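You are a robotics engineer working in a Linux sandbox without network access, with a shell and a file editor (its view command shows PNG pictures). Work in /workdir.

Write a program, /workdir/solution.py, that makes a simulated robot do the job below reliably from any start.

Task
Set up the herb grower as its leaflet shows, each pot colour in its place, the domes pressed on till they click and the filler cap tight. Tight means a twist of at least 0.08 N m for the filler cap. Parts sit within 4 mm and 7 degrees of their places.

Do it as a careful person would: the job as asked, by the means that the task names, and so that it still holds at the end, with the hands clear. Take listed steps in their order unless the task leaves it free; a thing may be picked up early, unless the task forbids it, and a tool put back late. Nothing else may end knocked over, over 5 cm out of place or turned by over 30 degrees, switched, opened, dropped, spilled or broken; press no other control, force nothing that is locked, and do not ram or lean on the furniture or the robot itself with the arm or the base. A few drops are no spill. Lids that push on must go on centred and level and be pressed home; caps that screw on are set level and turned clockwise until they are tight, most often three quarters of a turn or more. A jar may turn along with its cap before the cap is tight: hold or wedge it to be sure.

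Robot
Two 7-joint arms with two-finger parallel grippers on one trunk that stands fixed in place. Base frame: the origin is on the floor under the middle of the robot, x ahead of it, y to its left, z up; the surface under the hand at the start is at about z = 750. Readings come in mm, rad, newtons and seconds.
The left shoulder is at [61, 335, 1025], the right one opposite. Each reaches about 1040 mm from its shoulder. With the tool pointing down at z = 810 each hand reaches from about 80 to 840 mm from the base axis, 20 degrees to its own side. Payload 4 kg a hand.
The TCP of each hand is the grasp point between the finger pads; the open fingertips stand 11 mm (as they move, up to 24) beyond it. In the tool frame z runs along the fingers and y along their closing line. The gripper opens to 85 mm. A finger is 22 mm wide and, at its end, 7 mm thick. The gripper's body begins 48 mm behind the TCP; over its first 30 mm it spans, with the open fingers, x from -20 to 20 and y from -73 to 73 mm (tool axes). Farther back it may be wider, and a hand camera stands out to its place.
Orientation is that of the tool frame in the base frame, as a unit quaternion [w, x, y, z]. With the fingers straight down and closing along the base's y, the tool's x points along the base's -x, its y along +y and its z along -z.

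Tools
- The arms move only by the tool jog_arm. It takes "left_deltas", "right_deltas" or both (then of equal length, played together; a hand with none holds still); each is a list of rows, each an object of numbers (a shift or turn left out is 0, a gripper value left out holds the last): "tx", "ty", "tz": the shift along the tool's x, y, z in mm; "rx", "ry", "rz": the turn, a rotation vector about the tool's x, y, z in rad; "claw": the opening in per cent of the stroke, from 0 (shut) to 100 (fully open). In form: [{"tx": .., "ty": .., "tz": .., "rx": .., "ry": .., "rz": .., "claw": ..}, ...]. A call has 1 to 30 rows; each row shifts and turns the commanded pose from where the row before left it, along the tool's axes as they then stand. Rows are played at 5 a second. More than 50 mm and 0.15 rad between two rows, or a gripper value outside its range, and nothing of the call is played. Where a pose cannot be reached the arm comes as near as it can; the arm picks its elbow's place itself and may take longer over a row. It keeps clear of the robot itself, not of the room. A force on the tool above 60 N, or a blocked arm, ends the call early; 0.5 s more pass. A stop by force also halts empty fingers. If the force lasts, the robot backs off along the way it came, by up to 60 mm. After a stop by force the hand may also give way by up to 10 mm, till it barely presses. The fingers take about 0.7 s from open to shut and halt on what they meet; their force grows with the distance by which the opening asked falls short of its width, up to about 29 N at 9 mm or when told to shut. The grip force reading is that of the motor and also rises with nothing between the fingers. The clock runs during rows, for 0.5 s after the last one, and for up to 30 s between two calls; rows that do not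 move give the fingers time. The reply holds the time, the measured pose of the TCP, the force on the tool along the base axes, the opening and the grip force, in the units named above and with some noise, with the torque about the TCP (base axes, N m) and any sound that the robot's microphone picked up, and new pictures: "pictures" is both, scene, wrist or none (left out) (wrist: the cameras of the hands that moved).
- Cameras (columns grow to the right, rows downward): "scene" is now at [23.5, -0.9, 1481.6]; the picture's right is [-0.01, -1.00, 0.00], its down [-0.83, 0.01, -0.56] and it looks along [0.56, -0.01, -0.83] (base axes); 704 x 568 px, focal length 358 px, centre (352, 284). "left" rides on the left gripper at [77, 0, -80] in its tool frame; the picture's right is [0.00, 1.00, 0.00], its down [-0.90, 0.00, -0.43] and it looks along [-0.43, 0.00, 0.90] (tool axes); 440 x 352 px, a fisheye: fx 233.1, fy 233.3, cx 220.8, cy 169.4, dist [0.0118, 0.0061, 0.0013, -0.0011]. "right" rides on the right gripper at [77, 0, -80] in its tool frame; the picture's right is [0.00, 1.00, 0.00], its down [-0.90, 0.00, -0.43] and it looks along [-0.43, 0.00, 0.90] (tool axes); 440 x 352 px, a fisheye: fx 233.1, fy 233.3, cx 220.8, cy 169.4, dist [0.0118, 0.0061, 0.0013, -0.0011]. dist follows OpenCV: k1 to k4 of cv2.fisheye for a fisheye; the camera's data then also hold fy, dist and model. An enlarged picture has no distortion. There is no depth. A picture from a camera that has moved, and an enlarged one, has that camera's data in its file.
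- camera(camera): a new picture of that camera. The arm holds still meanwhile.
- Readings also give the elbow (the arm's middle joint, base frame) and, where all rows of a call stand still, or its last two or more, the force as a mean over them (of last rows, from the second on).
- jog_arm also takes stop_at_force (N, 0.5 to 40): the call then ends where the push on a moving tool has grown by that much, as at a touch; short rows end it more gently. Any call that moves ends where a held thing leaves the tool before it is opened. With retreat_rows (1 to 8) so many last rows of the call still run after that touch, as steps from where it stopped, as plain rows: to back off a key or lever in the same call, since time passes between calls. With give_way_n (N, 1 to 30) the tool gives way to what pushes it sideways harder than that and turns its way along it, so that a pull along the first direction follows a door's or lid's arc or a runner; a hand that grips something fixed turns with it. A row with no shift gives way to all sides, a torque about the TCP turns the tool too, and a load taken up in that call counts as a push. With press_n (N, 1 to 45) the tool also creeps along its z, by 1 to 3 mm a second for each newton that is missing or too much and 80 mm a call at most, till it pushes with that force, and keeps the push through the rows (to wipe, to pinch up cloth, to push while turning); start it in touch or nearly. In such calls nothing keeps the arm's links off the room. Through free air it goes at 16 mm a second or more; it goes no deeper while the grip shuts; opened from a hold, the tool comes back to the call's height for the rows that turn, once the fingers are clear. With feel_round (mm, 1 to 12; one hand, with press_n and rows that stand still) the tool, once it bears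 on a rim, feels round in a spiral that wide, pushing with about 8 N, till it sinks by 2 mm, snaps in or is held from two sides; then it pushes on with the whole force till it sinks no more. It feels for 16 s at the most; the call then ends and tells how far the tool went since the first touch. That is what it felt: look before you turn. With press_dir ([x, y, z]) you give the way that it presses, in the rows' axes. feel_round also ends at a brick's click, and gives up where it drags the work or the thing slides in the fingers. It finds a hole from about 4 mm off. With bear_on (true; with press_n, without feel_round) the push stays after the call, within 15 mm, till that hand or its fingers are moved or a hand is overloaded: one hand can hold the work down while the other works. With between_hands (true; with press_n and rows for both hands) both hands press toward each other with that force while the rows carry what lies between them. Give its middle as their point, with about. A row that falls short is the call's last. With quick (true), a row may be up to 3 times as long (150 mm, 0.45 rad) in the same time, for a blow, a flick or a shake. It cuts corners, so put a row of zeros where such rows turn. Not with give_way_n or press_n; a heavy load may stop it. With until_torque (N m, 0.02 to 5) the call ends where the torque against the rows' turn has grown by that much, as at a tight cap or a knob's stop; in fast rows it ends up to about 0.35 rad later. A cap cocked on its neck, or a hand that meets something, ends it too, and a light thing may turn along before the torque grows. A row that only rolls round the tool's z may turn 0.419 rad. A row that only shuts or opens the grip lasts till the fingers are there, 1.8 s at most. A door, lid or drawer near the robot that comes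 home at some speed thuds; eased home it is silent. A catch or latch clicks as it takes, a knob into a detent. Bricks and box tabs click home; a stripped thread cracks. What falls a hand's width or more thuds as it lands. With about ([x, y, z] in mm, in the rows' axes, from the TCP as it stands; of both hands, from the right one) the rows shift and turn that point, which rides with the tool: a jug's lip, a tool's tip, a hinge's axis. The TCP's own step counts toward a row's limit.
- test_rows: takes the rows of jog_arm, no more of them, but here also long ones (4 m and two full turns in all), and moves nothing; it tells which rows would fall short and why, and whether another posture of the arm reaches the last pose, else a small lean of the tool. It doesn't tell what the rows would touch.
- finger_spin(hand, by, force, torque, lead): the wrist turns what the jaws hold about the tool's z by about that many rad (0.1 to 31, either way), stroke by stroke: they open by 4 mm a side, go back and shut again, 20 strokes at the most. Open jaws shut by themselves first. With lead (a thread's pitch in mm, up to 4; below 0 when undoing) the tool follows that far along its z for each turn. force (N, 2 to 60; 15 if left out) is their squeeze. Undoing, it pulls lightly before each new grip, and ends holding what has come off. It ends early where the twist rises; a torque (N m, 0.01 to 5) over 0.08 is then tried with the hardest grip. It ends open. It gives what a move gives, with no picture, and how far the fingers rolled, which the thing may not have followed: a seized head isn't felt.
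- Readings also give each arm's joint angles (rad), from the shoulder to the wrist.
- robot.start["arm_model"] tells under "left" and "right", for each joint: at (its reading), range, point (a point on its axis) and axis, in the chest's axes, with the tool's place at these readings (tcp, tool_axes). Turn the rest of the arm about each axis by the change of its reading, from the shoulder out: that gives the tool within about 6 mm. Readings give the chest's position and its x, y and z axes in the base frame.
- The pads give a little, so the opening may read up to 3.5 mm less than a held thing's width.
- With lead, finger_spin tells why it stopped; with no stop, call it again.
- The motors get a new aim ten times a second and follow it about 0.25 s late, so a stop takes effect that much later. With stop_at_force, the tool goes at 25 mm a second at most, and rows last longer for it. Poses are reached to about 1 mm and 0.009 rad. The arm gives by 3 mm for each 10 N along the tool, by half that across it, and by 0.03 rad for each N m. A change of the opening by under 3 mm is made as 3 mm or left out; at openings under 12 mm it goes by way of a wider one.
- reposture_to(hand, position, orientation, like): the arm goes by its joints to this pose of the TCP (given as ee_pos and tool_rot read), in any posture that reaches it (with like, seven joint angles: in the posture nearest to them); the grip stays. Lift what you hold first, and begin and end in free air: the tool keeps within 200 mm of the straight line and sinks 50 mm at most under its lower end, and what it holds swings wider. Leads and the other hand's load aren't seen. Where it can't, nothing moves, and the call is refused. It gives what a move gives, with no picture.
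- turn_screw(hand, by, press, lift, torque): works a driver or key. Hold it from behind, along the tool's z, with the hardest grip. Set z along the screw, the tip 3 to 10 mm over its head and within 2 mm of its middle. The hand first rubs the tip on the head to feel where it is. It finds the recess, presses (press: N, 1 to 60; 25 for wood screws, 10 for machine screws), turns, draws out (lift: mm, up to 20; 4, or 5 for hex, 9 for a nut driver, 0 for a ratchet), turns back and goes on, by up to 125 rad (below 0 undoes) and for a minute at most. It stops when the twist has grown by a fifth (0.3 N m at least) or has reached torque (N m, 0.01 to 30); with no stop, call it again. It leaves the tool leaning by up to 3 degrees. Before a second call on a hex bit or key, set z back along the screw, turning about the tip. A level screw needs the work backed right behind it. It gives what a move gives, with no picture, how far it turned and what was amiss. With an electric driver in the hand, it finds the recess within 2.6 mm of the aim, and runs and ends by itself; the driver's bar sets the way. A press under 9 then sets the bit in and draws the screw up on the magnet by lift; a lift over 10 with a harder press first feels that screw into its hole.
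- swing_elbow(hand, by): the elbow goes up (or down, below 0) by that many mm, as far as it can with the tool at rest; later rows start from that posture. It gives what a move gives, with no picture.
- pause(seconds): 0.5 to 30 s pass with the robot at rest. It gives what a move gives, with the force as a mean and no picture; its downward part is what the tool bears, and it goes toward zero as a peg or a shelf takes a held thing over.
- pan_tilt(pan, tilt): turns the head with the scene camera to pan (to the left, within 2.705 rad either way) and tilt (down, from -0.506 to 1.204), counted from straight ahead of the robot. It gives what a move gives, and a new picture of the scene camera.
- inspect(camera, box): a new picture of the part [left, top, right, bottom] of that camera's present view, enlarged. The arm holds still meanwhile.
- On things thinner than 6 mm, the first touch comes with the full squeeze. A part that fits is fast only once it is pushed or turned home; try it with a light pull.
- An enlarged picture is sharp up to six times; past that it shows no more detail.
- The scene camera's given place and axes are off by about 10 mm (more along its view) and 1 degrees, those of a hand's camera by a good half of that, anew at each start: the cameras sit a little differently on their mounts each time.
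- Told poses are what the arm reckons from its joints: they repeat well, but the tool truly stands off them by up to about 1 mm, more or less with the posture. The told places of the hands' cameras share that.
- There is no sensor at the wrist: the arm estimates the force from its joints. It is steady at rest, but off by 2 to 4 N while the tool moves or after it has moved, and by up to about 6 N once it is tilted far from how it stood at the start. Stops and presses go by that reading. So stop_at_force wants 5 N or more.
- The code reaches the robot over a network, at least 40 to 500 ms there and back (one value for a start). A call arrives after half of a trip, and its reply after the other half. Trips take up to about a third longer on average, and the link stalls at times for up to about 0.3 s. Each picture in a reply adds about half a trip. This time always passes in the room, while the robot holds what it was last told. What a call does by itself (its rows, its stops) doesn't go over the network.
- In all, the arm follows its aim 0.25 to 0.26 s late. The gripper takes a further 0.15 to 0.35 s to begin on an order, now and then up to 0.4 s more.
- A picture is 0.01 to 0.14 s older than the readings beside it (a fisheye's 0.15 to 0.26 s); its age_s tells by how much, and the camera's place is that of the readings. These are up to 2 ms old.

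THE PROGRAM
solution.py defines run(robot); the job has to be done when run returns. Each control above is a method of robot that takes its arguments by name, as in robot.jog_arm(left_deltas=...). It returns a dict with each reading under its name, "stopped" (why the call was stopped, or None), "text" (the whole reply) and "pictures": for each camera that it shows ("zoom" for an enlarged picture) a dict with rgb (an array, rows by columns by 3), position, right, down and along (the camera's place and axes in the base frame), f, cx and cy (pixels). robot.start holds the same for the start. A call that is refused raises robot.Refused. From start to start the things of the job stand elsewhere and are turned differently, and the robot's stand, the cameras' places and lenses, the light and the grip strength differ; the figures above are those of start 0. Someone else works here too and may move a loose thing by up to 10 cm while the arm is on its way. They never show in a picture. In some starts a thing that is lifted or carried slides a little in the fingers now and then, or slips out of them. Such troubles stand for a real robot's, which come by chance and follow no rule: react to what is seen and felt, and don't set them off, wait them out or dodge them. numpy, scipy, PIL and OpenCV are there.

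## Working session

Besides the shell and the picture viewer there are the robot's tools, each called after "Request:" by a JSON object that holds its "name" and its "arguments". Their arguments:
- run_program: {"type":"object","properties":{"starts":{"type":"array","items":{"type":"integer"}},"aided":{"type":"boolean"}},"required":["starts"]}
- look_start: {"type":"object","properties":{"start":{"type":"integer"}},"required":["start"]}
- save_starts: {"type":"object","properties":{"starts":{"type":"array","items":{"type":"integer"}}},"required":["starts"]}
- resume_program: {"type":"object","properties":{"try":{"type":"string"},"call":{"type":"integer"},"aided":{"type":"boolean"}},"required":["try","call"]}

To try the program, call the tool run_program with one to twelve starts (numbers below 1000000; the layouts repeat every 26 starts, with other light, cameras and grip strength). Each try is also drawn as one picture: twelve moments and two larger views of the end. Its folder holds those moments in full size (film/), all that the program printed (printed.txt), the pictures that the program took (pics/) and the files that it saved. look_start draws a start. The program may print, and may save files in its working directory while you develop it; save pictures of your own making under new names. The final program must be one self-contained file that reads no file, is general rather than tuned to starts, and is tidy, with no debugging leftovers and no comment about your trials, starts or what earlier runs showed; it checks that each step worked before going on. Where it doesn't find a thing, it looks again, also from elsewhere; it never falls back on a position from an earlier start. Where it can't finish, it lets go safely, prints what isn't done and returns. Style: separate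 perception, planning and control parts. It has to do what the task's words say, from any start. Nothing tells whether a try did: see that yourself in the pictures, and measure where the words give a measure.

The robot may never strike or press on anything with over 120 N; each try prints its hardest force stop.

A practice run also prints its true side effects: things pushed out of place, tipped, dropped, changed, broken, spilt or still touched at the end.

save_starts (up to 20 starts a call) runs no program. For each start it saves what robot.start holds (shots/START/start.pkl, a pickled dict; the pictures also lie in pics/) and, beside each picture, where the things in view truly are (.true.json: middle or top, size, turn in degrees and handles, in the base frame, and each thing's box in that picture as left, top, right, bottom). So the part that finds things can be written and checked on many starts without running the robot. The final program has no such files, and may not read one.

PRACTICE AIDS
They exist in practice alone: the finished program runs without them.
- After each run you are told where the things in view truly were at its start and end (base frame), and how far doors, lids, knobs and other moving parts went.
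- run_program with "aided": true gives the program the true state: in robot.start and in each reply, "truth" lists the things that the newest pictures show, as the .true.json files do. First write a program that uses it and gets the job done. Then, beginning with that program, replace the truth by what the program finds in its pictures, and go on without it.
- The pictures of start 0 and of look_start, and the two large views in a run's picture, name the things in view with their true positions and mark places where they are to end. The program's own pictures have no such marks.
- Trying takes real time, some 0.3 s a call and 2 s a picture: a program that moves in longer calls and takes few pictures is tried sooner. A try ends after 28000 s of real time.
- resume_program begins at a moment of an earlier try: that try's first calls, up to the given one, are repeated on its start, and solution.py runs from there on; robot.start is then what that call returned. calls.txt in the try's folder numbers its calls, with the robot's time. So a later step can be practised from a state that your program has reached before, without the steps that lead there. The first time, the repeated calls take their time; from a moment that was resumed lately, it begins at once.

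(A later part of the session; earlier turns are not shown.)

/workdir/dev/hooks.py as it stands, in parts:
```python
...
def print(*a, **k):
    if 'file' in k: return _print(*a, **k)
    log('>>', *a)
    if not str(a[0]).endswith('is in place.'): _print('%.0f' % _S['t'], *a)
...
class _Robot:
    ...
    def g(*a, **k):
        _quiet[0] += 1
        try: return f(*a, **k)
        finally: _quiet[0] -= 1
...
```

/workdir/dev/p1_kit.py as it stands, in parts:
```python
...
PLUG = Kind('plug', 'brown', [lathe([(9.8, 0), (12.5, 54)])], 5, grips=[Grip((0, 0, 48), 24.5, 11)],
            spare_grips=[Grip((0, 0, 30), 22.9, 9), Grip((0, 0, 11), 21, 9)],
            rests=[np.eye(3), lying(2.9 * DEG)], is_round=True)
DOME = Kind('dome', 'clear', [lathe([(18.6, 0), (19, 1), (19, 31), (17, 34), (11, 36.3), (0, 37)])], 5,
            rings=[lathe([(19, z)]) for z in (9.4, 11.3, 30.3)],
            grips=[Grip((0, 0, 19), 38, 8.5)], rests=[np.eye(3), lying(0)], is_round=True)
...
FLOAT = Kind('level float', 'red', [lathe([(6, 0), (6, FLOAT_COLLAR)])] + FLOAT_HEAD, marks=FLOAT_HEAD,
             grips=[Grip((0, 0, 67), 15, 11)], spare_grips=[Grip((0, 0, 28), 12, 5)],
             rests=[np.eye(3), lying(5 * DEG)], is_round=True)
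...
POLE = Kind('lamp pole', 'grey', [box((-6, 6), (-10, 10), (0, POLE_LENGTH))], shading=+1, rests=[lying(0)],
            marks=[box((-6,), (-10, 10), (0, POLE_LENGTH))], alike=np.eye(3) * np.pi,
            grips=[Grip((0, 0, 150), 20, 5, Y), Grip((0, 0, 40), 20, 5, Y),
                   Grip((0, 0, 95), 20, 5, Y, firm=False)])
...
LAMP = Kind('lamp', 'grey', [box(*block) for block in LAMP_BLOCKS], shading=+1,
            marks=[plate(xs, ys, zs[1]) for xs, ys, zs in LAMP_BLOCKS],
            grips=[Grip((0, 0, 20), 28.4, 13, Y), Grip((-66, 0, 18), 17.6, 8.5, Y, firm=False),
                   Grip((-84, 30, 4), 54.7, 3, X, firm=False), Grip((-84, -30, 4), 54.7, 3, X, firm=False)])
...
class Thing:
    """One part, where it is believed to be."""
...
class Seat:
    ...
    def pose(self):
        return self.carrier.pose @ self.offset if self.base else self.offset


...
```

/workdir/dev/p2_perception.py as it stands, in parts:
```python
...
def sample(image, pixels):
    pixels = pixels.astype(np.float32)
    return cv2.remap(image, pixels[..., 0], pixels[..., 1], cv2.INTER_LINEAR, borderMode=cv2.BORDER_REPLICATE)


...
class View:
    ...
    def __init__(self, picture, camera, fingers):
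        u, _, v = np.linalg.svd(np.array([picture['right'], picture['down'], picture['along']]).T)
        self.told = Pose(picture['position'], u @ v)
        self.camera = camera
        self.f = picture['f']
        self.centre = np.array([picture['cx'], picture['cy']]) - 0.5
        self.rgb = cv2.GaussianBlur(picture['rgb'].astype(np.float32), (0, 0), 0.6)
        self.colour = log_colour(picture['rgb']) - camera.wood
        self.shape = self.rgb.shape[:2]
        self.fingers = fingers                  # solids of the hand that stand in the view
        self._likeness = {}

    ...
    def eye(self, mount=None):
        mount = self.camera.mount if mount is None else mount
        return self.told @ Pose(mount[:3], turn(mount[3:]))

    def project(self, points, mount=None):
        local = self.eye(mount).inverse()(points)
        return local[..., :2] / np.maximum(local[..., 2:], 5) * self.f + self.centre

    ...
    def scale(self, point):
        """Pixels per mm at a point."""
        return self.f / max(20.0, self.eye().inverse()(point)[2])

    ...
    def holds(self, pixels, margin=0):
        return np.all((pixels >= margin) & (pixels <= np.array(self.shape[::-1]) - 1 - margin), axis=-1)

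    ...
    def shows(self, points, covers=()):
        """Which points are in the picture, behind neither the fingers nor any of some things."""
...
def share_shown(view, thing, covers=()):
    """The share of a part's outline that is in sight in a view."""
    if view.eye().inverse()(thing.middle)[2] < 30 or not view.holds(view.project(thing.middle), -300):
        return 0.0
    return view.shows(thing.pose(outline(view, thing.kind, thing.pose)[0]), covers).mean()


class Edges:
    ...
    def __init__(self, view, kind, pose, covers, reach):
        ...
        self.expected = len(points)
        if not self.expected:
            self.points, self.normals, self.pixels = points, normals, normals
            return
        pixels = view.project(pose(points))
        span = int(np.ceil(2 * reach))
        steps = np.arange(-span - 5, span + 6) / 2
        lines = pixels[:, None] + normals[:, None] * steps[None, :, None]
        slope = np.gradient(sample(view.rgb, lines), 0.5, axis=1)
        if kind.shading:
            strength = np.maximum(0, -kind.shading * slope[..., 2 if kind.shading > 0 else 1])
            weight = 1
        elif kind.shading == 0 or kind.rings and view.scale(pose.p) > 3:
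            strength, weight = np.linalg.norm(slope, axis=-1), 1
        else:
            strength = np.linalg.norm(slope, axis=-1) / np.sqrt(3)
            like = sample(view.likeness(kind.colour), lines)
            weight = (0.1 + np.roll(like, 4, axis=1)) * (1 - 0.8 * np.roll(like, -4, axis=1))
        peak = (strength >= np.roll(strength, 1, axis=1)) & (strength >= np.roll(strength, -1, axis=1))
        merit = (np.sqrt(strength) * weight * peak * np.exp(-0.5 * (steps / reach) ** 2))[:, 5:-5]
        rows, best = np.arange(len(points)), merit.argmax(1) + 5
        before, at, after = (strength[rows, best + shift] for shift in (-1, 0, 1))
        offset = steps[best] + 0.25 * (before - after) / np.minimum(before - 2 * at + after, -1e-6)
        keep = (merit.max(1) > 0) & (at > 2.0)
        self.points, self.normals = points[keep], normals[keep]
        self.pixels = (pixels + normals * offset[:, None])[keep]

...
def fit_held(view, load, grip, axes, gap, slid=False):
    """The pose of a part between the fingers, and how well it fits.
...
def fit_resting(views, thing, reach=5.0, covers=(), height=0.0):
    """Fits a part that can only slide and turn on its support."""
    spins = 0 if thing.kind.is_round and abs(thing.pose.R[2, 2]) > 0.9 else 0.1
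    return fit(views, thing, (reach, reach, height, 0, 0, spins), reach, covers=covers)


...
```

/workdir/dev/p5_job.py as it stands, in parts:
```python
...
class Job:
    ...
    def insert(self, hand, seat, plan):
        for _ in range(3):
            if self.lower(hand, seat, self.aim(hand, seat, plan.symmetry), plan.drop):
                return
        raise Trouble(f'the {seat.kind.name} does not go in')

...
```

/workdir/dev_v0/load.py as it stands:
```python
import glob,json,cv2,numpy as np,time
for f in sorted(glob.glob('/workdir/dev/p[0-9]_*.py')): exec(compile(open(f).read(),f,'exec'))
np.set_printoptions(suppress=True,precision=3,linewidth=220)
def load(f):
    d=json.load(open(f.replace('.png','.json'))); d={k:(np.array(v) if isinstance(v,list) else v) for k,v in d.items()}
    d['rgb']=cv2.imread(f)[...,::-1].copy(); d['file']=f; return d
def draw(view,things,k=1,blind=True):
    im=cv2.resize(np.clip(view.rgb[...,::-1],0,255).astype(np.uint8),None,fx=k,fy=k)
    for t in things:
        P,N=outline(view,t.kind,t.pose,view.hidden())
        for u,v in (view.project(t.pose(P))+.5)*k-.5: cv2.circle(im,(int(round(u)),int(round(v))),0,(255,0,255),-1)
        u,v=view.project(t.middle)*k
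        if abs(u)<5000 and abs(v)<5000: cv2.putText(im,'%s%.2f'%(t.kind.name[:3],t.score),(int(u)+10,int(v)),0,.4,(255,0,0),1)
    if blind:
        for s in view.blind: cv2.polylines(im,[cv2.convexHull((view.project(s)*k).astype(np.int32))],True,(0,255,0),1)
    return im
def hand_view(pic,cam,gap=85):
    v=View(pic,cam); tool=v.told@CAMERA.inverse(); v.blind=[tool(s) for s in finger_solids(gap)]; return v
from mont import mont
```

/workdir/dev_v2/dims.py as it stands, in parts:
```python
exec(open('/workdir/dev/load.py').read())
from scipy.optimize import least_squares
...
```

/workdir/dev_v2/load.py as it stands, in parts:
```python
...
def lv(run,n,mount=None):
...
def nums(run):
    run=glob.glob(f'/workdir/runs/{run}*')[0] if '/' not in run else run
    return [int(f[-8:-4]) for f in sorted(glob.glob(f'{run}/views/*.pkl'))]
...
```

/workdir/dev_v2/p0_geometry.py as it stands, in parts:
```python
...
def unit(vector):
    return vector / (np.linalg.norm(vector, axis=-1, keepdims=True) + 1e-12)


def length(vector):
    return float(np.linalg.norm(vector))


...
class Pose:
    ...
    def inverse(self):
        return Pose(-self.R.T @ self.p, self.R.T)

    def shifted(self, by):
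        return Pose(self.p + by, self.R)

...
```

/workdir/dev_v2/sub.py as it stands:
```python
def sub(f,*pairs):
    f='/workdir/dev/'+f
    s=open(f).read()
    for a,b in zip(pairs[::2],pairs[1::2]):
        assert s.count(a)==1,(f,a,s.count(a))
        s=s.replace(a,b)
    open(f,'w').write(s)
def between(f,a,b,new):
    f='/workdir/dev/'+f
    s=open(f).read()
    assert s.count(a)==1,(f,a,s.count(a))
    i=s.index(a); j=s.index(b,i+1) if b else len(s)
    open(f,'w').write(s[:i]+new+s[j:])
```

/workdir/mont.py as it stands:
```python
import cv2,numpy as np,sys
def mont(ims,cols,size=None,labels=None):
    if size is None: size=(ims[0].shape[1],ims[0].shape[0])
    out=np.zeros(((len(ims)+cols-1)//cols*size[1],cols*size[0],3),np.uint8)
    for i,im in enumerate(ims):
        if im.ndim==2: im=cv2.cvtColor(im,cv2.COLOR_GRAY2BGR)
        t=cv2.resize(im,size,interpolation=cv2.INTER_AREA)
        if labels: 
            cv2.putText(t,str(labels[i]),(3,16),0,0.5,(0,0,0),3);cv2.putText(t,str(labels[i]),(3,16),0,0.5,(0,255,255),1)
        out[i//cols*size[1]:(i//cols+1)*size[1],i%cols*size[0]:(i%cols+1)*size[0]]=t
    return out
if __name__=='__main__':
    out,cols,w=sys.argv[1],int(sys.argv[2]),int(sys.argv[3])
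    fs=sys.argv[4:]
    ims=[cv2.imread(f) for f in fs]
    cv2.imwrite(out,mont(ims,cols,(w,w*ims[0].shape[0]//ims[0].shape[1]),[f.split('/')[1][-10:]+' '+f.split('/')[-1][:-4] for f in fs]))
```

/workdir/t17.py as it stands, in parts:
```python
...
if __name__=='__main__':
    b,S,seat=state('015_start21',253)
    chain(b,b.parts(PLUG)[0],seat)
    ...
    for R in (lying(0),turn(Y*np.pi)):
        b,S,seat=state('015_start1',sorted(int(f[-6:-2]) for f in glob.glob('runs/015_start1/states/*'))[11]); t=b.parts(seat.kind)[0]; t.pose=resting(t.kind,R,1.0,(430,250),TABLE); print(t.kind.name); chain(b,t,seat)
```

View /workdir/tmp/a.png

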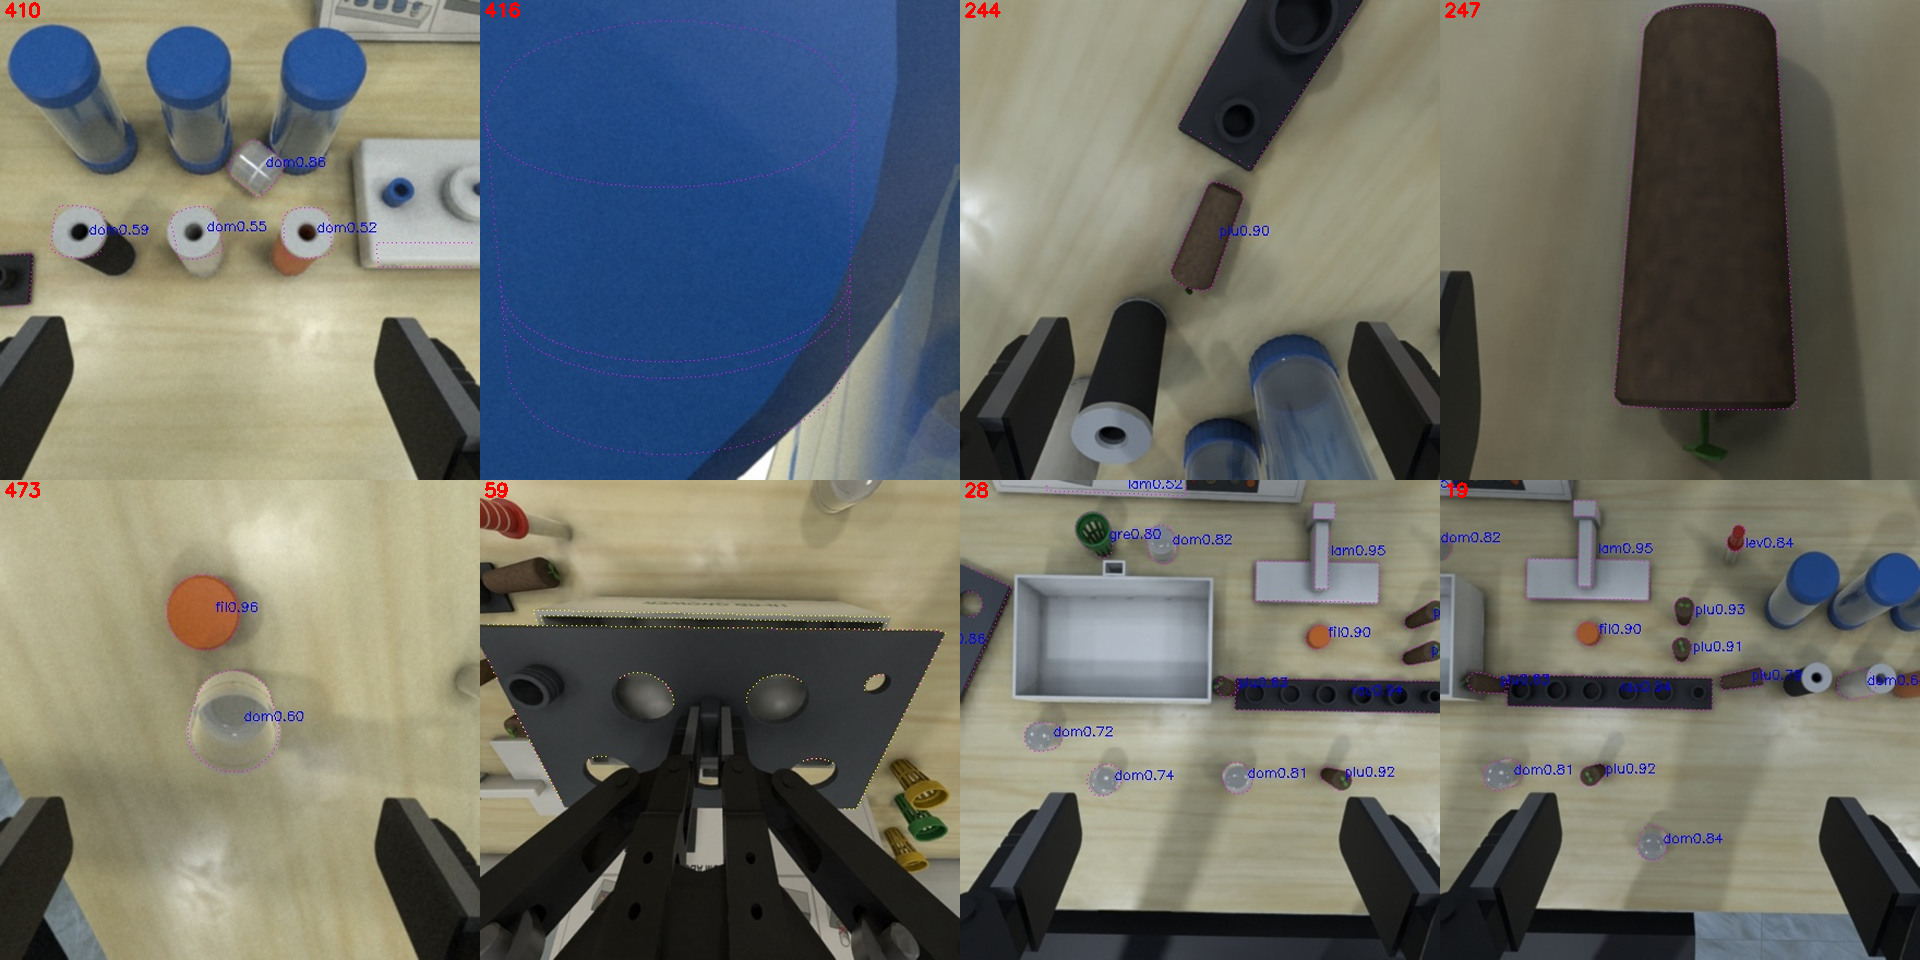

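```bash
cd /workdir; cat > t15.py <<'E'
exec(open('/workdir/dev/load.py').read())
ims=[]
P=np.array([511,-181,779.])
for n in nums('016_start46'):
    v=lv('016_start46',n)
    for t in v.truth or []:
        if 'plug' in t['name'] and 'centre' in t and length(np.array(t['centre'])-P)<8 and not ims: print(t)
    u=v.project(P); s=v.scale(P)
    if v.holds(u,30) and s>1.0 and v.shows(P[None])[0] and len(ims)<12:
        r=int(55*s); im=cv2.getRectSubPix(v.raw[...,::-1].copy(),(2*r,2*r),tuple(map(float,u))); im=cv2.resize(im,(300,300),interpolation=cv2.INTER_CUBIC)
        cv2.putText(im,'%d %.1f'%(n,s),(3,14),0,.5,(0,0,255)); ims.append(im)
while len(ims)%4: ims.append(ims[0]*0)
cv2.imwrite('tmp/b.png',np.vstack([np.hstack(ims[i:i+4]) for i in range(0,len(ims),4)]))
for run in ['016_start47','016_start46','015_start1','015_start3','015_start9','015_start21']:
    out=[]
    for n in nums(run)[5::9]:
        v=lv(run,n); g=np.gradient(v.rgb,axis=1); m=np.median(np.linalg.norm(g,axis=-1)); out.append('%.0f:%.1f'%(v.f,m))
    print(run,*out)
E
python3 t15.py
```

```text
{'name': 'seedling plug', 'centre': [511.0, -181.0, 779.0], 'size': [25.0, 25.0, 55.0], 'yaw': -60.0, 'tilt': 23, 'foot_top_z': [747.0, 811.0]}
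{'name': 'seedling plug', 'centre': [511.0, -181.0, 779.0], 'size': [25.0, 25.0, 55.0], 'yaw': -60.0, 'tilt': 23, 'foot_top_z': [747.0, 811.0]}
{'name': 'seedling plug', 'centre': [511.0, -181.0, 779.0], 'size': [25.0, 25.0, 55.0], 'yaw': -60.0, 'tilt': 23, 'foot_top_z': [747.0, 811.0]}
{'name': 'seedling plug', 'centre': [511.0, -181.0, 779.0], 'size': [25.0, 25.0, 55.0], 'yaw': -60.0, 'tilt': 23, 'foot_top_z': [747.0, 811.0]}
{'name': 'seedling plug', 'centre': [511.0, -181.0, 779.0], 'size': [25.0, 25.0, 55.0], 'yaw': -60.0, 'tilt': 23, 'foot_top_z': [747.0, 811.0]}
{'name': 'seedling plug', 'centre': [511.0, -181.0, 779.0], 'size': [25.0, 25.0, 55.0], 'yaw': -60.0, 'tilt': 23, 'foot_top_z': [747.0, 811.0]}
{'name': 'seedling plug', 'centre': [511.0, -181.0, 779.0], 'size': [25.0, 25.0, 55.0], 'yaw': -60.0, 'tilt': 23, 'foot_top_z': [747.0, 811.0]}
{'name': 'seedling plug', 'centre': [511.0, -181.0, 779.0], 'size': [25.0, 25.0, 55.0], 'yaw': -60.0, 'tilt': 23, 'foot_top_z': [747.0, 811.0]}
{'name': 'seedling plug', 'centre': [511.0, -181.0, 779.0], 'size': [25.0, 25.0, 55.0], 'yaw': -60.0, 'tilt': 23, 'foot_top_z': [747.0, 811.0]}
{'name': 'seedling plug', 'centre': [511.0, -181.0, 779.0], 'size': [25.0, 25.0, 55.0], 'yaw': -60.0, 'tilt': 23, 'foot_top_z': [747.0, 811.0]}
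{'name': 'seedling plug', 'centre': [511.0, -181.0, 779.0], 'size': [25.0, 25.0, 55.0], 'yaw': -60.0, 'tilt': 23, 'foot_top_z': [747.0, 811.0]}
016_start47 333:1.9 353:1.2 1146:0.9 788:0.8 399:0.9 1027:1.8 399:1.9 750:0.8 399:1.9 353:1.8 333:1.9 333:0.9 353:2.2
016_start46 333:0.8 353:1.0 1114:0.6 856:0.8 399:0.8 399:0.8 353:1.0 333:0.7 333:0.9
015_start1 333:1.1 353:1.3 353:1.3 353:1.2 353:1.2 353:0.8 399:1.2 353:1.0 399:0.9 318:0.9
015_start3 333:0.8 353:1.2 353:1.0 353:1.0 353:1.1 399:1.0 399:0.8 761:0.7
015_start9 333:0.9 353:0.8 353:0.7 353:0.9 399:0.9 353:1.1 353:0.7 399:0.9 353:1.2
015_start21 333:1.6 353:1.5 353:1.4 353:1.3 353:1.5
```

View /workdir/tmp/b.png

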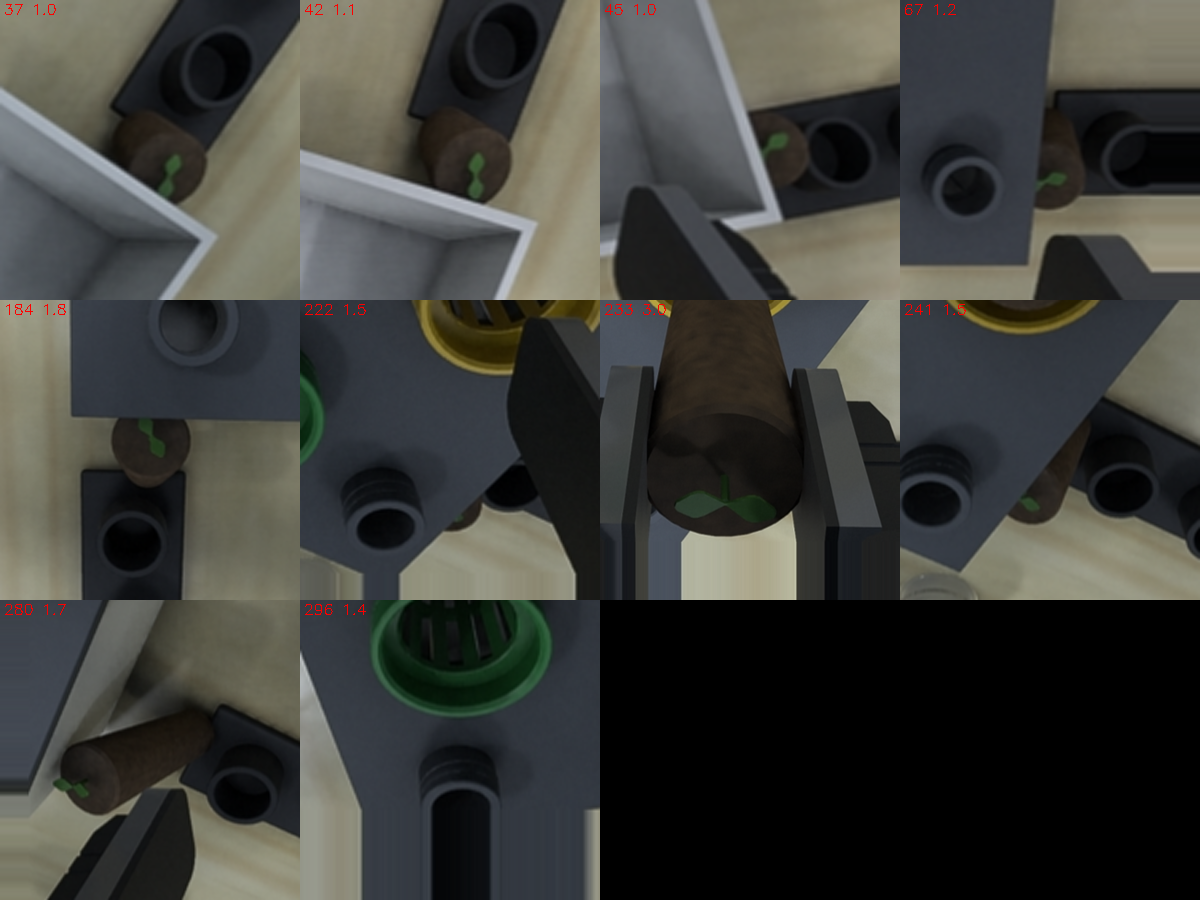

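```bash
cd /workdir; cat > t18.py <<'E'
exec(open('/workdir/dev/load.py').read())
# true vs blank agreement for close views
import collections
D=collections.defaultdict(list)
for run in ['016_start47','016_start46','015_start1','015_start3','015_start21']:
    N=nums(run)[14:]
    for n in N:
        if run=='016_start47' and n>404: break
        v=lv(run,n)
        if v.load is not None:
            if v.load.kind in (DOME,POLE,FLOAT,LAMP):
                k=v.load.kind; grip=min(k.grips,key=lambda g:length(v.load.pose(g.point)-v.tool.p))
                y=v.tool.R[:,1]; up=unit(Z-y*y[2]); axes=np.c_[np.cross(y,up),y,up]
                gap=2*abs((v.tool.inverse()(v.fingers[0]))[:,1]).min()
                D['held '+k.name].append(fit_held(v,v.load,grip,axes,gap)[1])
            continue
        for t in v.loose:
            if t.kind in (DOME,PLUG) and t.score>.66 and v.holds(v.project(t.middle),100) and share_shown(v,t,v.built)>.6 and v.scale(t.middle)>1.5:
                key=t.kind.name+(' near' if v.scale(t.middle)>3 else ' mid')
                D[key].append(fit_resting([v],t,3.0,v.built)[1])
                for d in (v.eye().R[:,0]*[1,1,0]*(12 if 'near' in key else 45),):
                    D[key+' off'].append(fit_resting([v],Thing(t.kind,t.pose.shifted(d)),3.0,v.built)[1])
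v=lv('016_start47',416); t=[t for t in v.loose if t.kind is DOME and t.score>.7][0]; D['blue lid'].append(fit_resting([v],t,3.0)[1])
for k in sorted(D): print(k,' '.join('%.0f'%(100*q) for q in D[k]))
E
python3 t18.py; python3 - <<'E'
import sys; sys.path.insert(0,'dev')
from sub import *
sub('p2_perception.py',
"""        self.shape = self.rgb.shape[:2]
""","""        self.shape = self.rgb.shape[:2]
        self.grain = float(np.median(np.linalg.norm(np.gradient(self.rgb, axis=1), axis=-1)))
""",
"""        slope = np.gradient(sample(view.rgb, lines), 0.5, axis=1)
        if kind.shading:
            strength = np.maximum(0, -kind.shading * slope[..., 2 if kind.shading > 0 else 1])
            weight = 1
        elif kind.shading == 0 or kind.rings and view.scale(pose.p) > 3:
            strength, weight = np.linalg.norm(slope, axis=-1), 1
        else:
            strength = np.linalg.norm(slope, axis=-1) / np.sqrt(3)
""","""        along = normals[:, None, ::-1] * (1.5, -1.5)
        slope = np.gradient(sum(sample(view.rgb, lines + along * side) for side in (-1, 0, 1)) / 3, 0.5, axis=1)
        strength, weight, least = np.linalg.norm(slope, axis=-1) / np.sqrt(3), 1, max(1.8, view.grain)
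        if kind.shading:
            strength = np.maximum(0, -kind.shading * slope[..., 2 if kind.shading > 0 else 1])
        elif kind.shading == 0 or kind.rings and view.scale(pose.p) > 3:
            least = max(0.9, view.grain)
        else:
""",
"(at > 2.0)","(at > least)")
E
python3 t18.py
```

```text
blue lid 82
dome mid 76 88 82 84 77 78 73 96 86 98 94 92 95 52 62 76 73 100 98 61 72
dome mid off 38 7 6 9 32 31 25 11 4 22 12 25 9 3 16 23 5 2 6 7 26
dome near 100 100 100 97 96 98
dome near off 22 21 20 85 85 85
held dome 99 99 97 98 96 95 95 83 76 76 96 92 96 91 89 99
held lamp 95 68
held lamp pole 13 86
held level float 83 75
plug mid 100 84 92 97 100 85 83 85 98 100 100 98 97 96 100 100 92 100 96 100 87 88 93 84 86 100 100 100 87 97 100 94 96
plug mid off 32 53 36 48 31 27 25 45 2 7 13 0 2 9 19 2 17 38 38 16 13 10 14 2 12 2 23 22 30 29 43 24 26
plug near 96 74 97 99 72 96 97 94 93 86 48 46 95
plug near off 39 37 37 38 51 40 9 19 8 42 5 17 8
blue lid 33
dome mid 85 89 82 85 71 83 74 98 85 97 95 89 91 58 67 74 80 100 98 59 76
dome mid off 25 9 3 7 20 14 17 18 1 15 12 23 9 3 7 23 5 2 6 10 31
dome near 100 99 100 94 96 97
dome near off 27 24 22 38 35 38
held dome 99 99 96 97 96 94 93 82 74 78 97 93 96 91 92 99
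held lamp 95 73
held lamp pole 14 87
held level float 81 74
plug mid 100 84 90 97 100 83 85 83 100 100 98 98 95 97 100 100 88 100 96 100 87 86 89 84 86 100 100 100 87 97 100 94 94
plug mid off 28 38 19 46 27 25 23 38 2 9 18 0 2 11 24 2 17 40 49 9 13 10 12 4 18 5 19 16 34 35 37 19 28
plug near 95 70 96 96 71 96 96 95 93 85 48 46 95
plug near off 30 25 21 29 33 26 10 17 10 42 7 16 8
```

```bash
cd /workdir && ls && wc -l dev/p*.py && cat mk.sh && cat dev/p0*.py dev/p1*.py
```

```text
alltruth.py
col.py
dev
dev_v0
dev_v1
dev_v2
lg.sh
meas.py
meas2.py
mk.sh
mont.py
ovm.py
pics
res.sh
runs
shots
solution.py
start0
t1.py
t10.py
t11.py
t12.py
t13.py
t14.py
t15.py
t16.py
t17.py
t18.py
t2.py
t3.py
t4.py
t5.py
t6.py
t7.py
t8.py
t9.py
tmp
  119 dev/p0_geometry.py
  255 dev/p1_kit.py
  649 dev/p2_perception.py
  306 dev/p3_planning.py
  179 dev/p4_control.py
  410 dev/p5_job.py
 1918 total
#!/bin/sh
# usage: mk.sh [final | extra.py]
cd /workdir
if [ "$1" = final ]; then cat dev/p[0-9]_*.py > solution.py; else cat dev/p[0-9]_*.py dev/hooks.py $1 > solution.py; fi
python3 -c "import ast;ast.parse(open('solution.py').read())" && wc -l solution.py
"""Sets up the herb grower as its leaflet shows.

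The parts of this file, in order: geometry, the kit, perception, planning, control, the job.
Lengths are in mm and angles in rad; the base frame has x ahead, y to the left and z up.
"""
import copy
from functools import lru_cache

import cv2
import numpy as np
from scipy.spatial import ConvexHull
from scipy.spatial.transform import Rotation

# ======================================================================================
# Geometry
# ======================================================================================

X, Y, Z = np.eye(3)
DEG = np.pi / 180


def turn(vector):
    """The rotation matrix of a rotation vector."""
    return cv2.Rodrigues(np.asarray(vector, float))[0]


def turn_vector(matrix):
    return Rotation.from_matrix(matrix).as_rotvec()


def unit(vector):
    return vector / (np.linalg.norm(vector, axis=-1, keepdims=True) + 1e-12)


def length(vector):
    return float(np.linalg.norm(vector))


def wrap(angle):
    return (angle + np.pi) % (2 * np.pi) - np.pi


def ramp(value, low, high):
    """0 at `low`, 1 at `high` and beyond; `high` may be the smaller one."""
    return np.clip((value - low) / (high - low), 0, 1)


def bearing(vector):
    return float(np.arctan2(vector[1], vector[0]))


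def angle_between(a, b):
    return float(np.arctan2(length(np.cross(a, b)), a @ b))


def turn_onto(a, b):
    """The least rotation that takes direction a to direction b."""
    return turn(unit(np.cross(a, b)) * angle_between(a, b))


class Pose:
    """A rigid transform; `@` chains poses and calling it moves points."""

    def __init__(self, p=(0, 0, 0), R=np.eye(3)):
        self.p = np.array(p, float)
        self.R = np.array(R, float)

    def __matmul__(self, other):
        return Pose(self.R @ other.p + self.p, self.R @ other.R)

    def __call__(self, points):
        return np.asarray(points, float) @ self.R.T + self.p

    def inverse(self):
        return Pose(-self.R.T @ self.p, self.R.T)

    def shifted(self, by):
        return Pose(self.p + by, self.R)

    def moved(self, twist, pivot):
        """Shifted by twist[:3] and turned by twist[3:] about the point `pivot`."""
        R = turn(twist[3:])
        return Pose(R @ (self.p - pivot) + pivot + twist[:3], R @ self.R)


def flat_pose(x, y, z, yaw=0.0):
    return Pose((x, y, z), turn(Z * yaw))


def box(xs, ys, zs):
    """The corners of a box."""
    return np.array([(x, y, z) for x in xs for y in ys for z in zs], float)


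def plate(xs, ys, z):
    return box(xs, ys, (z,))


def lathe(profile, at=(0, 0), sides=48):
    """The vertices of a round convex solid from its (radius, height) pairs."""
    a = np.arange(sides) * 2 * np.pi / sides
    return np.vstack([np.c_[at[0] + r * np.cos(a), at[1] + r * np.sin(a), np.full(sides, float(z))]
                      for r, z in profile])


def faces(solid):
    """The planes (outward normal, offset) that bound a convex solid."""
    return np.unique(ConvexHull(solid).equations.round(5), axis=0)


def skin(solids, spacing):
    """Points all over the surface of some convex solids."""
    points = []
    for solid in solids:
        for corners in solid[ConvexHull(solid).simplices]:
            n = int(np.ceil(1.5 * np.linalg.norm(corners - np.roll(corners, 1, 0), axis=1).max() / spacing))
            points.append(np.array([(i, j, n - i - j) for i in range(n + 1) for j in range(n + 1 - i)]) @ corners / n)
    points = np.vstack(list(solids) + points)
    return points[np.unique(np.round(points / spacing), axis=0, return_index=True)[1]]


# ======================================================================================
# The kit: the shapes of its parts, and their places as the leaflet shows them
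# ======================================================================================

TABLE = 750.0


class Grip:
    """Where a part may be held, in the part's own frame."""

    def __init__(self, point, width, depth, axis=None, firm=True):
        self.point = np.array(point, float)     # midway between the pads
        self.width = width
        self.depth = depth                      # how far below the point the fingers reach
        self.axis = axis                        # the closing line; None for any line across a round part
        self.firm = firm                        # whether the part can be pushed home by it


class Kind:
    """A kind of part. Its frame has z up and the origin under the part as it stands when mounted."""

    def __init__(self, name, colour, solids, count=1, marks=None, holes=(), rings=(), grips=(), spare_grips=(),
                 rests=None, is_round=False, shading=None, alike=()):
        self.name, self.colour, self.count = name, colour, count
        self.solids = solids                    # convex pieces that make up its body
        self.marks = marks or solids            # convex pieces whose outline shows in pictures
        self.holes = holes                      # pairs of the upper and lower edge of each hole
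        self.rings = rings                      # circles round it that show from close by
        self.grips = grips
        self.spare_grips = spare_grips          # for a part that lies where the usual ones don't get at it
        self.is_round = is_round
        self.shading = shading                  # its marks' edges: +1 lighter, -1 darker, 0 either, None by colour
        self.rests = rests or [np.eye(3)]       # the attitudes in which it can lie, the likeliest first
        self.points = np.vstack(solids)
        self.middle = (self.points.min(0) + self.points.max(0)) / 2
        self.size = float(np.ptp(self.points, axis=0).max())
        self.height = float(np.ptp(self.points[:, 2]))
        self.faces = [faces(solid) for solid in solids]
        self.skin = skin(solids, 8)
        if is_round:
            alike = [Z * yaw for yaw in np.arange(15, 360, 15) * DEG]
        self.held = self.seated = self          # the features to know it by in the hand, and in its seat
        self.symmetries = [Pose()] + [Pose().moved(np.r_[0, 0, 0, vector], self.middle) for vector in alike]

    def showing(self, marks=(), holes=(), rings=(), shading=0, colour=None):
        """This kind with other features to know it by."""
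        kind = copy.copy(self)
        kind.marks, kind.holes, kind.rings, kind.shading = list(marks), holes, rings, shading
        kind.colour = colour or self.colour
        return kind

    def squeezed(self, line, share):
        """This round kind as it looks while a grip along a line leaves it a share of its width."""
        across = np.cross(line, Z)
        squeeze = np.eye(3) + (1 - share) * (0.1 * np.outer(across, across) - np.outer(line, line))
        return self.showing([mark @ squeeze for mark in self.marks], rings=[ring @ squeeze for ring in self.rings],
                            shading=self.shading)


def lying(rise):
    """The attitude of a round part on its side, its top end raised by this angle."""
    return turn(Y * (np.pi / 2 - rise))


POT_SHOULDER, POT_STEP, POT_TOP, POT_FLOOR = 39.5, 43.8, 51.0, 3.3


def pot_kind(colour, count):
    solids = [lathe([(13, 0), (18, POT_SHOULDER)]), lathe([(22.3, POT_SHOULDER), (22.3, 50), (21.3, POT_TOP)])]
    return Kind(colour + ' pot', colour, solids, count, grips=[Grip((0, 0, 45.5), 44.6, 10.5)],
                spare_grips=[Grip((0, 0, 47), 44.6, 6), Grip((0, 0, 9), 28.3, 7)],
                rests=[np.eye(3), lying(12.7 * DEG), turn(Y * np.pi)], is_round=True)


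POTS = {'green': pot_kind('green', 2), 'yellow': pot_kind('yellow', 2), 'purple': pot_kind('purple', 1)}
PLUG = Kind('plug', 'brown', [lathe([(9.8, 0), (12.5, 54)])], 5, grips=[Grip((0, 0, 48), 24.5, 11)],
            spare_grips=[Grip((0, 0, 30), 22.9, 9), Grip((0, 0, 11), 21, 9)],
            rests=[np.eye(3), lying(2.9 * DEG)], is_round=True)
DOME = Kind('dome', 'clear', [lathe([(18.6, 0), (19, 1), (19, 31), (17, 34), (11, 36.3), (0, 37)])], 5,
            rings=[lathe([(19, z)]) for z in (9.4, 11.3, 30.3)],
            grips=[Grip((0, 0, 19), 38, 8.5)], rests=[np.eye(3), lying(0)], is_round=True)
CAP = Kind('filler cap', 'orange', [lathe([(15, 0), (15, 14)])], grips=[Grip((0, 0, 8), 30, 4.5)], is_round=True)
CAP_PITCH, CAP_TORQUE = 2.8, 0.16
FLOAT_COLLAR = 50.0
FLOAT_HEAD = [lathe([(10.5, FLOAT_COLLAR), (10.5, 53.3)]), lathe([(7.5, 53.3), (7.5, 78), (5.5, 80)])]
FLOAT = Kind('level float', 'red', [lathe([(6, 0), (6, FLOAT_COLLAR)])] + FLOAT_HEAD, marks=FLOAT_HEAD,
             grips=[Grip((0, 0, 67), 15, 11)], spare_grips=[Grip((0, 0, 28), 12, 5)],
             rests=[np.eye(3), lying(5 * DEG)], is_round=True)
POLE_LENGTH = 190.0
POLE = Kind('lamp pole', 'grey', [box((-6, 6), (-10, 10), (0, POLE_LENGTH))], shading=+1, rests=[lying(0)],
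            marks=[box((-6,), (-10, 10), (0, POLE_LENGTH))], alike=np.eye(3) * np.pi,
            grips=[Grip((0, 0, 150), 20, 5, Y), Grip((0, 0, 40), 20, 5, Y),
                   Grip((0, 0, 95), 20, 5, Y, firm=False)])
LAMP_SOCKET = 30.0
LAMP_BLOCKS = [((-111.5, -56.8), (-84.7, 84.7), (0, 8)), ((-99.5, -10.3), (-8.8, 8.8), (8, 25)),
               ((-10.3, 10.3), (-14.2, 14.2), (2, 31.8))]
LAMP = Kind('lamp', 'grey', [box(*block) for block in LAMP_BLOCKS], shading=+1,
            marks=[plate(xs, ys, zs[1]) for xs, ys, zs in LAMP_BLOCKS],
            grips=[Grip((0, 0, 20), 28.4, 13, Y), Grip((-66, 0, 18), 17.6, 8.5, Y, firm=False),
                   Grip((-84, 30, 4), 54.7, 3, X, firm=False), Grip((-84, -30, 4), 54.7, 3, X, firm=False)])

# The deck's frame is the tank's but for its height: x runs to the back, where the socket is, and y to the left.
DECK_LIP, DECK_TOP, NECK_TOP = 8.0, 12.5, 25.5
POT_PLACES = [('green', (34.5, 75)), ('purple', (34.5, 0)), ('yellow', (34.5, -75)),
              ('yellow', (-32, 40)), ('green', (-32, -40))]
FLOAT_PLACE, CAP_PLACE = (-44, 96), (-44, -95.5)
DECK_HOLES = [(18.3, place) for _, place in POT_PLACES] + [(6.8, FLOAT_PLACE)]
DECK_PLATE = box((-75, 75), (-120, 120), (DECK_LIP, DECK_TOP))
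DECK = Kind('pot deck', 'dark', [DECK_PLATE, box((-71, 71), (-116, 116), (0, DECK_LIP)),
                                 box((-35, -5), (-5, 5), (DECK_TOP, 31)),
                                 lathe([(11, DECK_TOP), (11, NECK_TOP)], CAP_PLACE)], shading=-1,
            marks=[DECK_PLATE], grips=[Grip((-20, 0, 23), 10, 8.5, Y)],
            holes=[(lathe([(r, DECK_TOP)], at), lathe([(r, DECK_LIP)], at)) for r, at in DECK_HOLES])
TANK_RIM, SOCKET_X, SOCKET_FLOOR = 69.5, 84.7, 29.7
TANK = Kind('tank', 'grey', [box((-75, 75), (-120, 120), (0, TANK_RIM)), box((75, 94), (-13.6, 13.6), (0, TANK_RIM))],
            marks=[plate((-75, 75), (-120, 120), TANK_RIM), plate((75.4, 94), (-13.6, 13.6), TANK_RIM)], shading=+1,
            holes=[(plate((-71.5, 71.5), (-116.5, 116.5), TANK_RIM),) * 2,
                   (plate((SOCKET_X - 6.4, SOCKET_X + 6.4), (-10.3, 10.3), TANK_RIM),) * 2])
RACK_PLATE = 5.0
RACK = Kind('rack', 'dark', [box((-21.5, 21.5), (-142, 142), (0, RACK_PLATE))] +
            [lathe([(14, RACK_PLATE), (14, 18)], (0, y), 12) for y in (122, 72, 22, -28, -78)] +
            [lathe([(10, RACK_PLATE), (10, 25)], (0, -126), 12)],
            marks=[box((-21.5, 21.5), (-142, 142), (0, RACK_PLATE))], shading=-1)

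DECK.seated = DECK.showing([box((-75.2, 75.2), (-120.2, 120.2), (DECK_LIP, DECK_TOP))], shading=-1)
DECK.held = DECK.showing(DECK.seated.marks, DECK.holes, shading=-1)
PLUG.seated = PLUG.showing([lathe([(12.5, 54)])], shading=None, colour='peat')
FLOAT.held = FLOAT.seated = FLOAT.showing(FLOAT.solids)
POLE.held = POLE.seated = POLE.showing(POLE.solids + [plate((-6, 6), (-10, 10), POLE_LENGTH)])
LAMP.held = LAMP.seated = LAMP.showing(LAMP.marks)

KINDS = [RACK, DECK, LAMP, POLE, *POTS.values(), PLUG, CAP, FLOAT, DOME]


class Thing:
    """One part, where it is believed to be."""

    def __init__(self, kind, pose, score=1.0):
        self.kind, self.pose, self.score = kind, pose, score

    @property
    def middle(self):
        return self.pose(self.kind.middle)

    @property
    def upright(self):
        return self.pose.R[2, 2] > 0.95

    @property
    def bottom(self):
        return self.pose(self.kind.points)[:, 2].min()

    @property
    def top(self):
        return self.pose(self.kind.points)[:, 2].max()

    def solids(self):
        return [self.pose(solid) for solid in self.kind.solids]

    def depth_of(self, points):
        """How deep each point lies inside this part; below zero outside it."""
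        local = self.pose.inverse()(points)
        return np.max([-(local @ planes[:, :3].T + planes[:, 3]).max(-1) for planes in self.kind.faces], axis=0)

    def hides(self, eye, points):
        """Which points lie behind this part as seen from `eye`."""
        hidden = np.zeros(len(points), bool)
        inverse = self.pose.inverse()
        eye, rays = inverse(eye), (points - eye) @ self.pose.R
        for planes in self.kind.faces:
            outside, rate = planes[:, :3] @ eye + planes[:, 3] - 0.3, rays @ planes[:, :3].T
            crossing = -outside / np.where(rate == 0, 1e-9, rate)
            enters, leaves = np.where(rate < 0, crossing, 0).max(1), np.where(rate >= 0, crossing, 0.995).min(1)
            hidden |= enters < leaves
        return hidden


def resting(kind, attitude, yaw, xy, floor):
    """The pose of a part that rests on a level floor with its middle over xy."""
    R = turn(Z * yaw) @ attitude
    middle = R @ kind.middle
    return Pose((xy[0] - middle[0], xy[1] - middle[1], floor - (kind.points @ R[2]).min()), R)


class Seat:
    """Where a part is to go: its pose on the part in another seat, and how it goes in."""

    def __init__(self, kind, base, offset, mouth=None, entry=0.0, drop=0.0, push=0.0, thread=0.0):
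        self.kind, self.base, self.offset = kind, base, offset
        self.mouth = mouth                      # the features of the carrier to aim by
        self.entry = entry                      # how far above its seat the part can first touch something
        self.drop = drop                        # from how far above its seat it may be left to slide home
        self.push = push                        # the force that it is pressed home with
        self.thread = thread                    # how much of the way it has to be screwed
        self.part = None                        # the part in it, once that is mounted

    @property
    def carrier(self):
        return self.base and self.base.part

    @property
    def pose(self):
        return self.carrier.pose @ self.offset if self.base else self.offset


def leaflet():
    """The seats of the grower in the order of the leaflet's steps; the first is the tank's."""
    *pot_holes, float_hole = (DECK.showing(holes=[hole]) for hole in DECK.holes)
    bore = lathe([(8.4, NECK_TOP)], CAP_PLACE)
    neck = DECK.showing([lathe([(10.9, NECK_TOP)], CAP_PLACE)], [(bore, bore)])
    socket = TANK.showing(TANK.marks[1:], TANK.holes[1:])

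    tank = Seat(TANK, None, Pose())
    deck = Seat(DECK, tank, Pose((0, 0, TANK_RIM - DECK_LIP)), TANK, DECK_LIP)
    pots = [Seat(POTS[colour], deck, Pose((*place, DECK_TOP - POT_SHOULDER)), hole, POT_SHOULDER, drop=14)
            for (colour, place), hole in zip(POT_PLACES, pot_holes)]
    rims = [pot.kind.showing(pot.kind.marks[1:], shading=None) for pot in pots]
    plugs = [Seat(PLUG, pot, Pose((0, 0, POT_FLOOR)), rim, POT_TOP - POT_FLOOR, drop=22) for pot, rim in zip(pots, rims)]
    domes = [Seat(DOME, pot, Pose((0, 0, POT_STEP)), rim, 16, push=28) for pot, rim in zip(pots, rims)]
    cap = Seat(CAP, deck, Pose((*CAP_PLACE, NECK_TOP - 11)), neck, 11, push=10, thread=5.5)
    level = Seat(FLOAT, deck, Pose((*FLOAT_PLACE, DECK_TOP - FLOAT_COLLAR)), float_hole, FLOAT_COLLAR, drop=14)
    pole = Seat(POLE, tank, Pose((SOCKET_X, 0, SOCKET_FLOOR)), socket, TANK_RIM - SOCKET_FLOOR, push=12)
    lamp = Seat(LAMP, pole, Pose((0, 0, POLE_LENGTH - LAMP_SOCKET)), None, LAMP_SOCKET - 2, push=10)
    return [tank, deck, *pots, *plugs, *domes, cap, level, pole, lamp]


# ---- The hand, in the tool frame -------------------------------------------------------

STROKE = 85.0
CAMERA = Pose((77, 0, -80), np.array([[0, -0.9032, -0.4293], [1, 0, 0], [0, -0.4293, 0.9032]]))
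HAND_BODY = [lathe([(36, -76), (46, -135), (47, -310)], sides=16), box((-64, -35), (-22, 22), (-128, -68)),
             box((35, 104), (-17, 17), (-114, -72)), box((35, 84), (-50, 50), (-168, -122))]


def tip_reach(gap):
    """How far the fingertips stand beyond the TCP at this opening; they swing on links."""
    return float(np.sqrt(57.15 ** 2 - (gap / 2 - 5.2) ** 2) - 32.8)


def finger_solids(gap, tip=None):
    half, tip = gap / 2, tip_reach(gap) if tip is None else tip
    finger = np.vstack([plate((-11, 11), (half, half + 7), tip), plate((-11, 11), (half, half + 13), tip - 36)])
    link = np.vstack([plate((-14, 14), (half, half + 16), tip - 36), plate((-20, 20), (half - 4, half + 31), tip - 50),
                      plate((-20, 20), (0, max(half + 31, 50)), -78)])
    return [finger, finger * (1, -1, 1), link, link * (1, -1, 1), box((-20, 20), (-38, 38), (-78, -48))]


@lru_cache(maxsize=None)
def hand_skin(gap, width):
    """Points on the hand, its body padded, its fingers this far apart and as far out as when they hold that width."""
    solids = finger_solids(gap, tip_reach(width))
    body = [solid + 7 * np.sign(solid - solid.mean(0)) for solid in HAND_BODY]
    return np.vstack([skin(solids[:2], 4), skin(solids[2:], 9), skin(body, 14)])
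```

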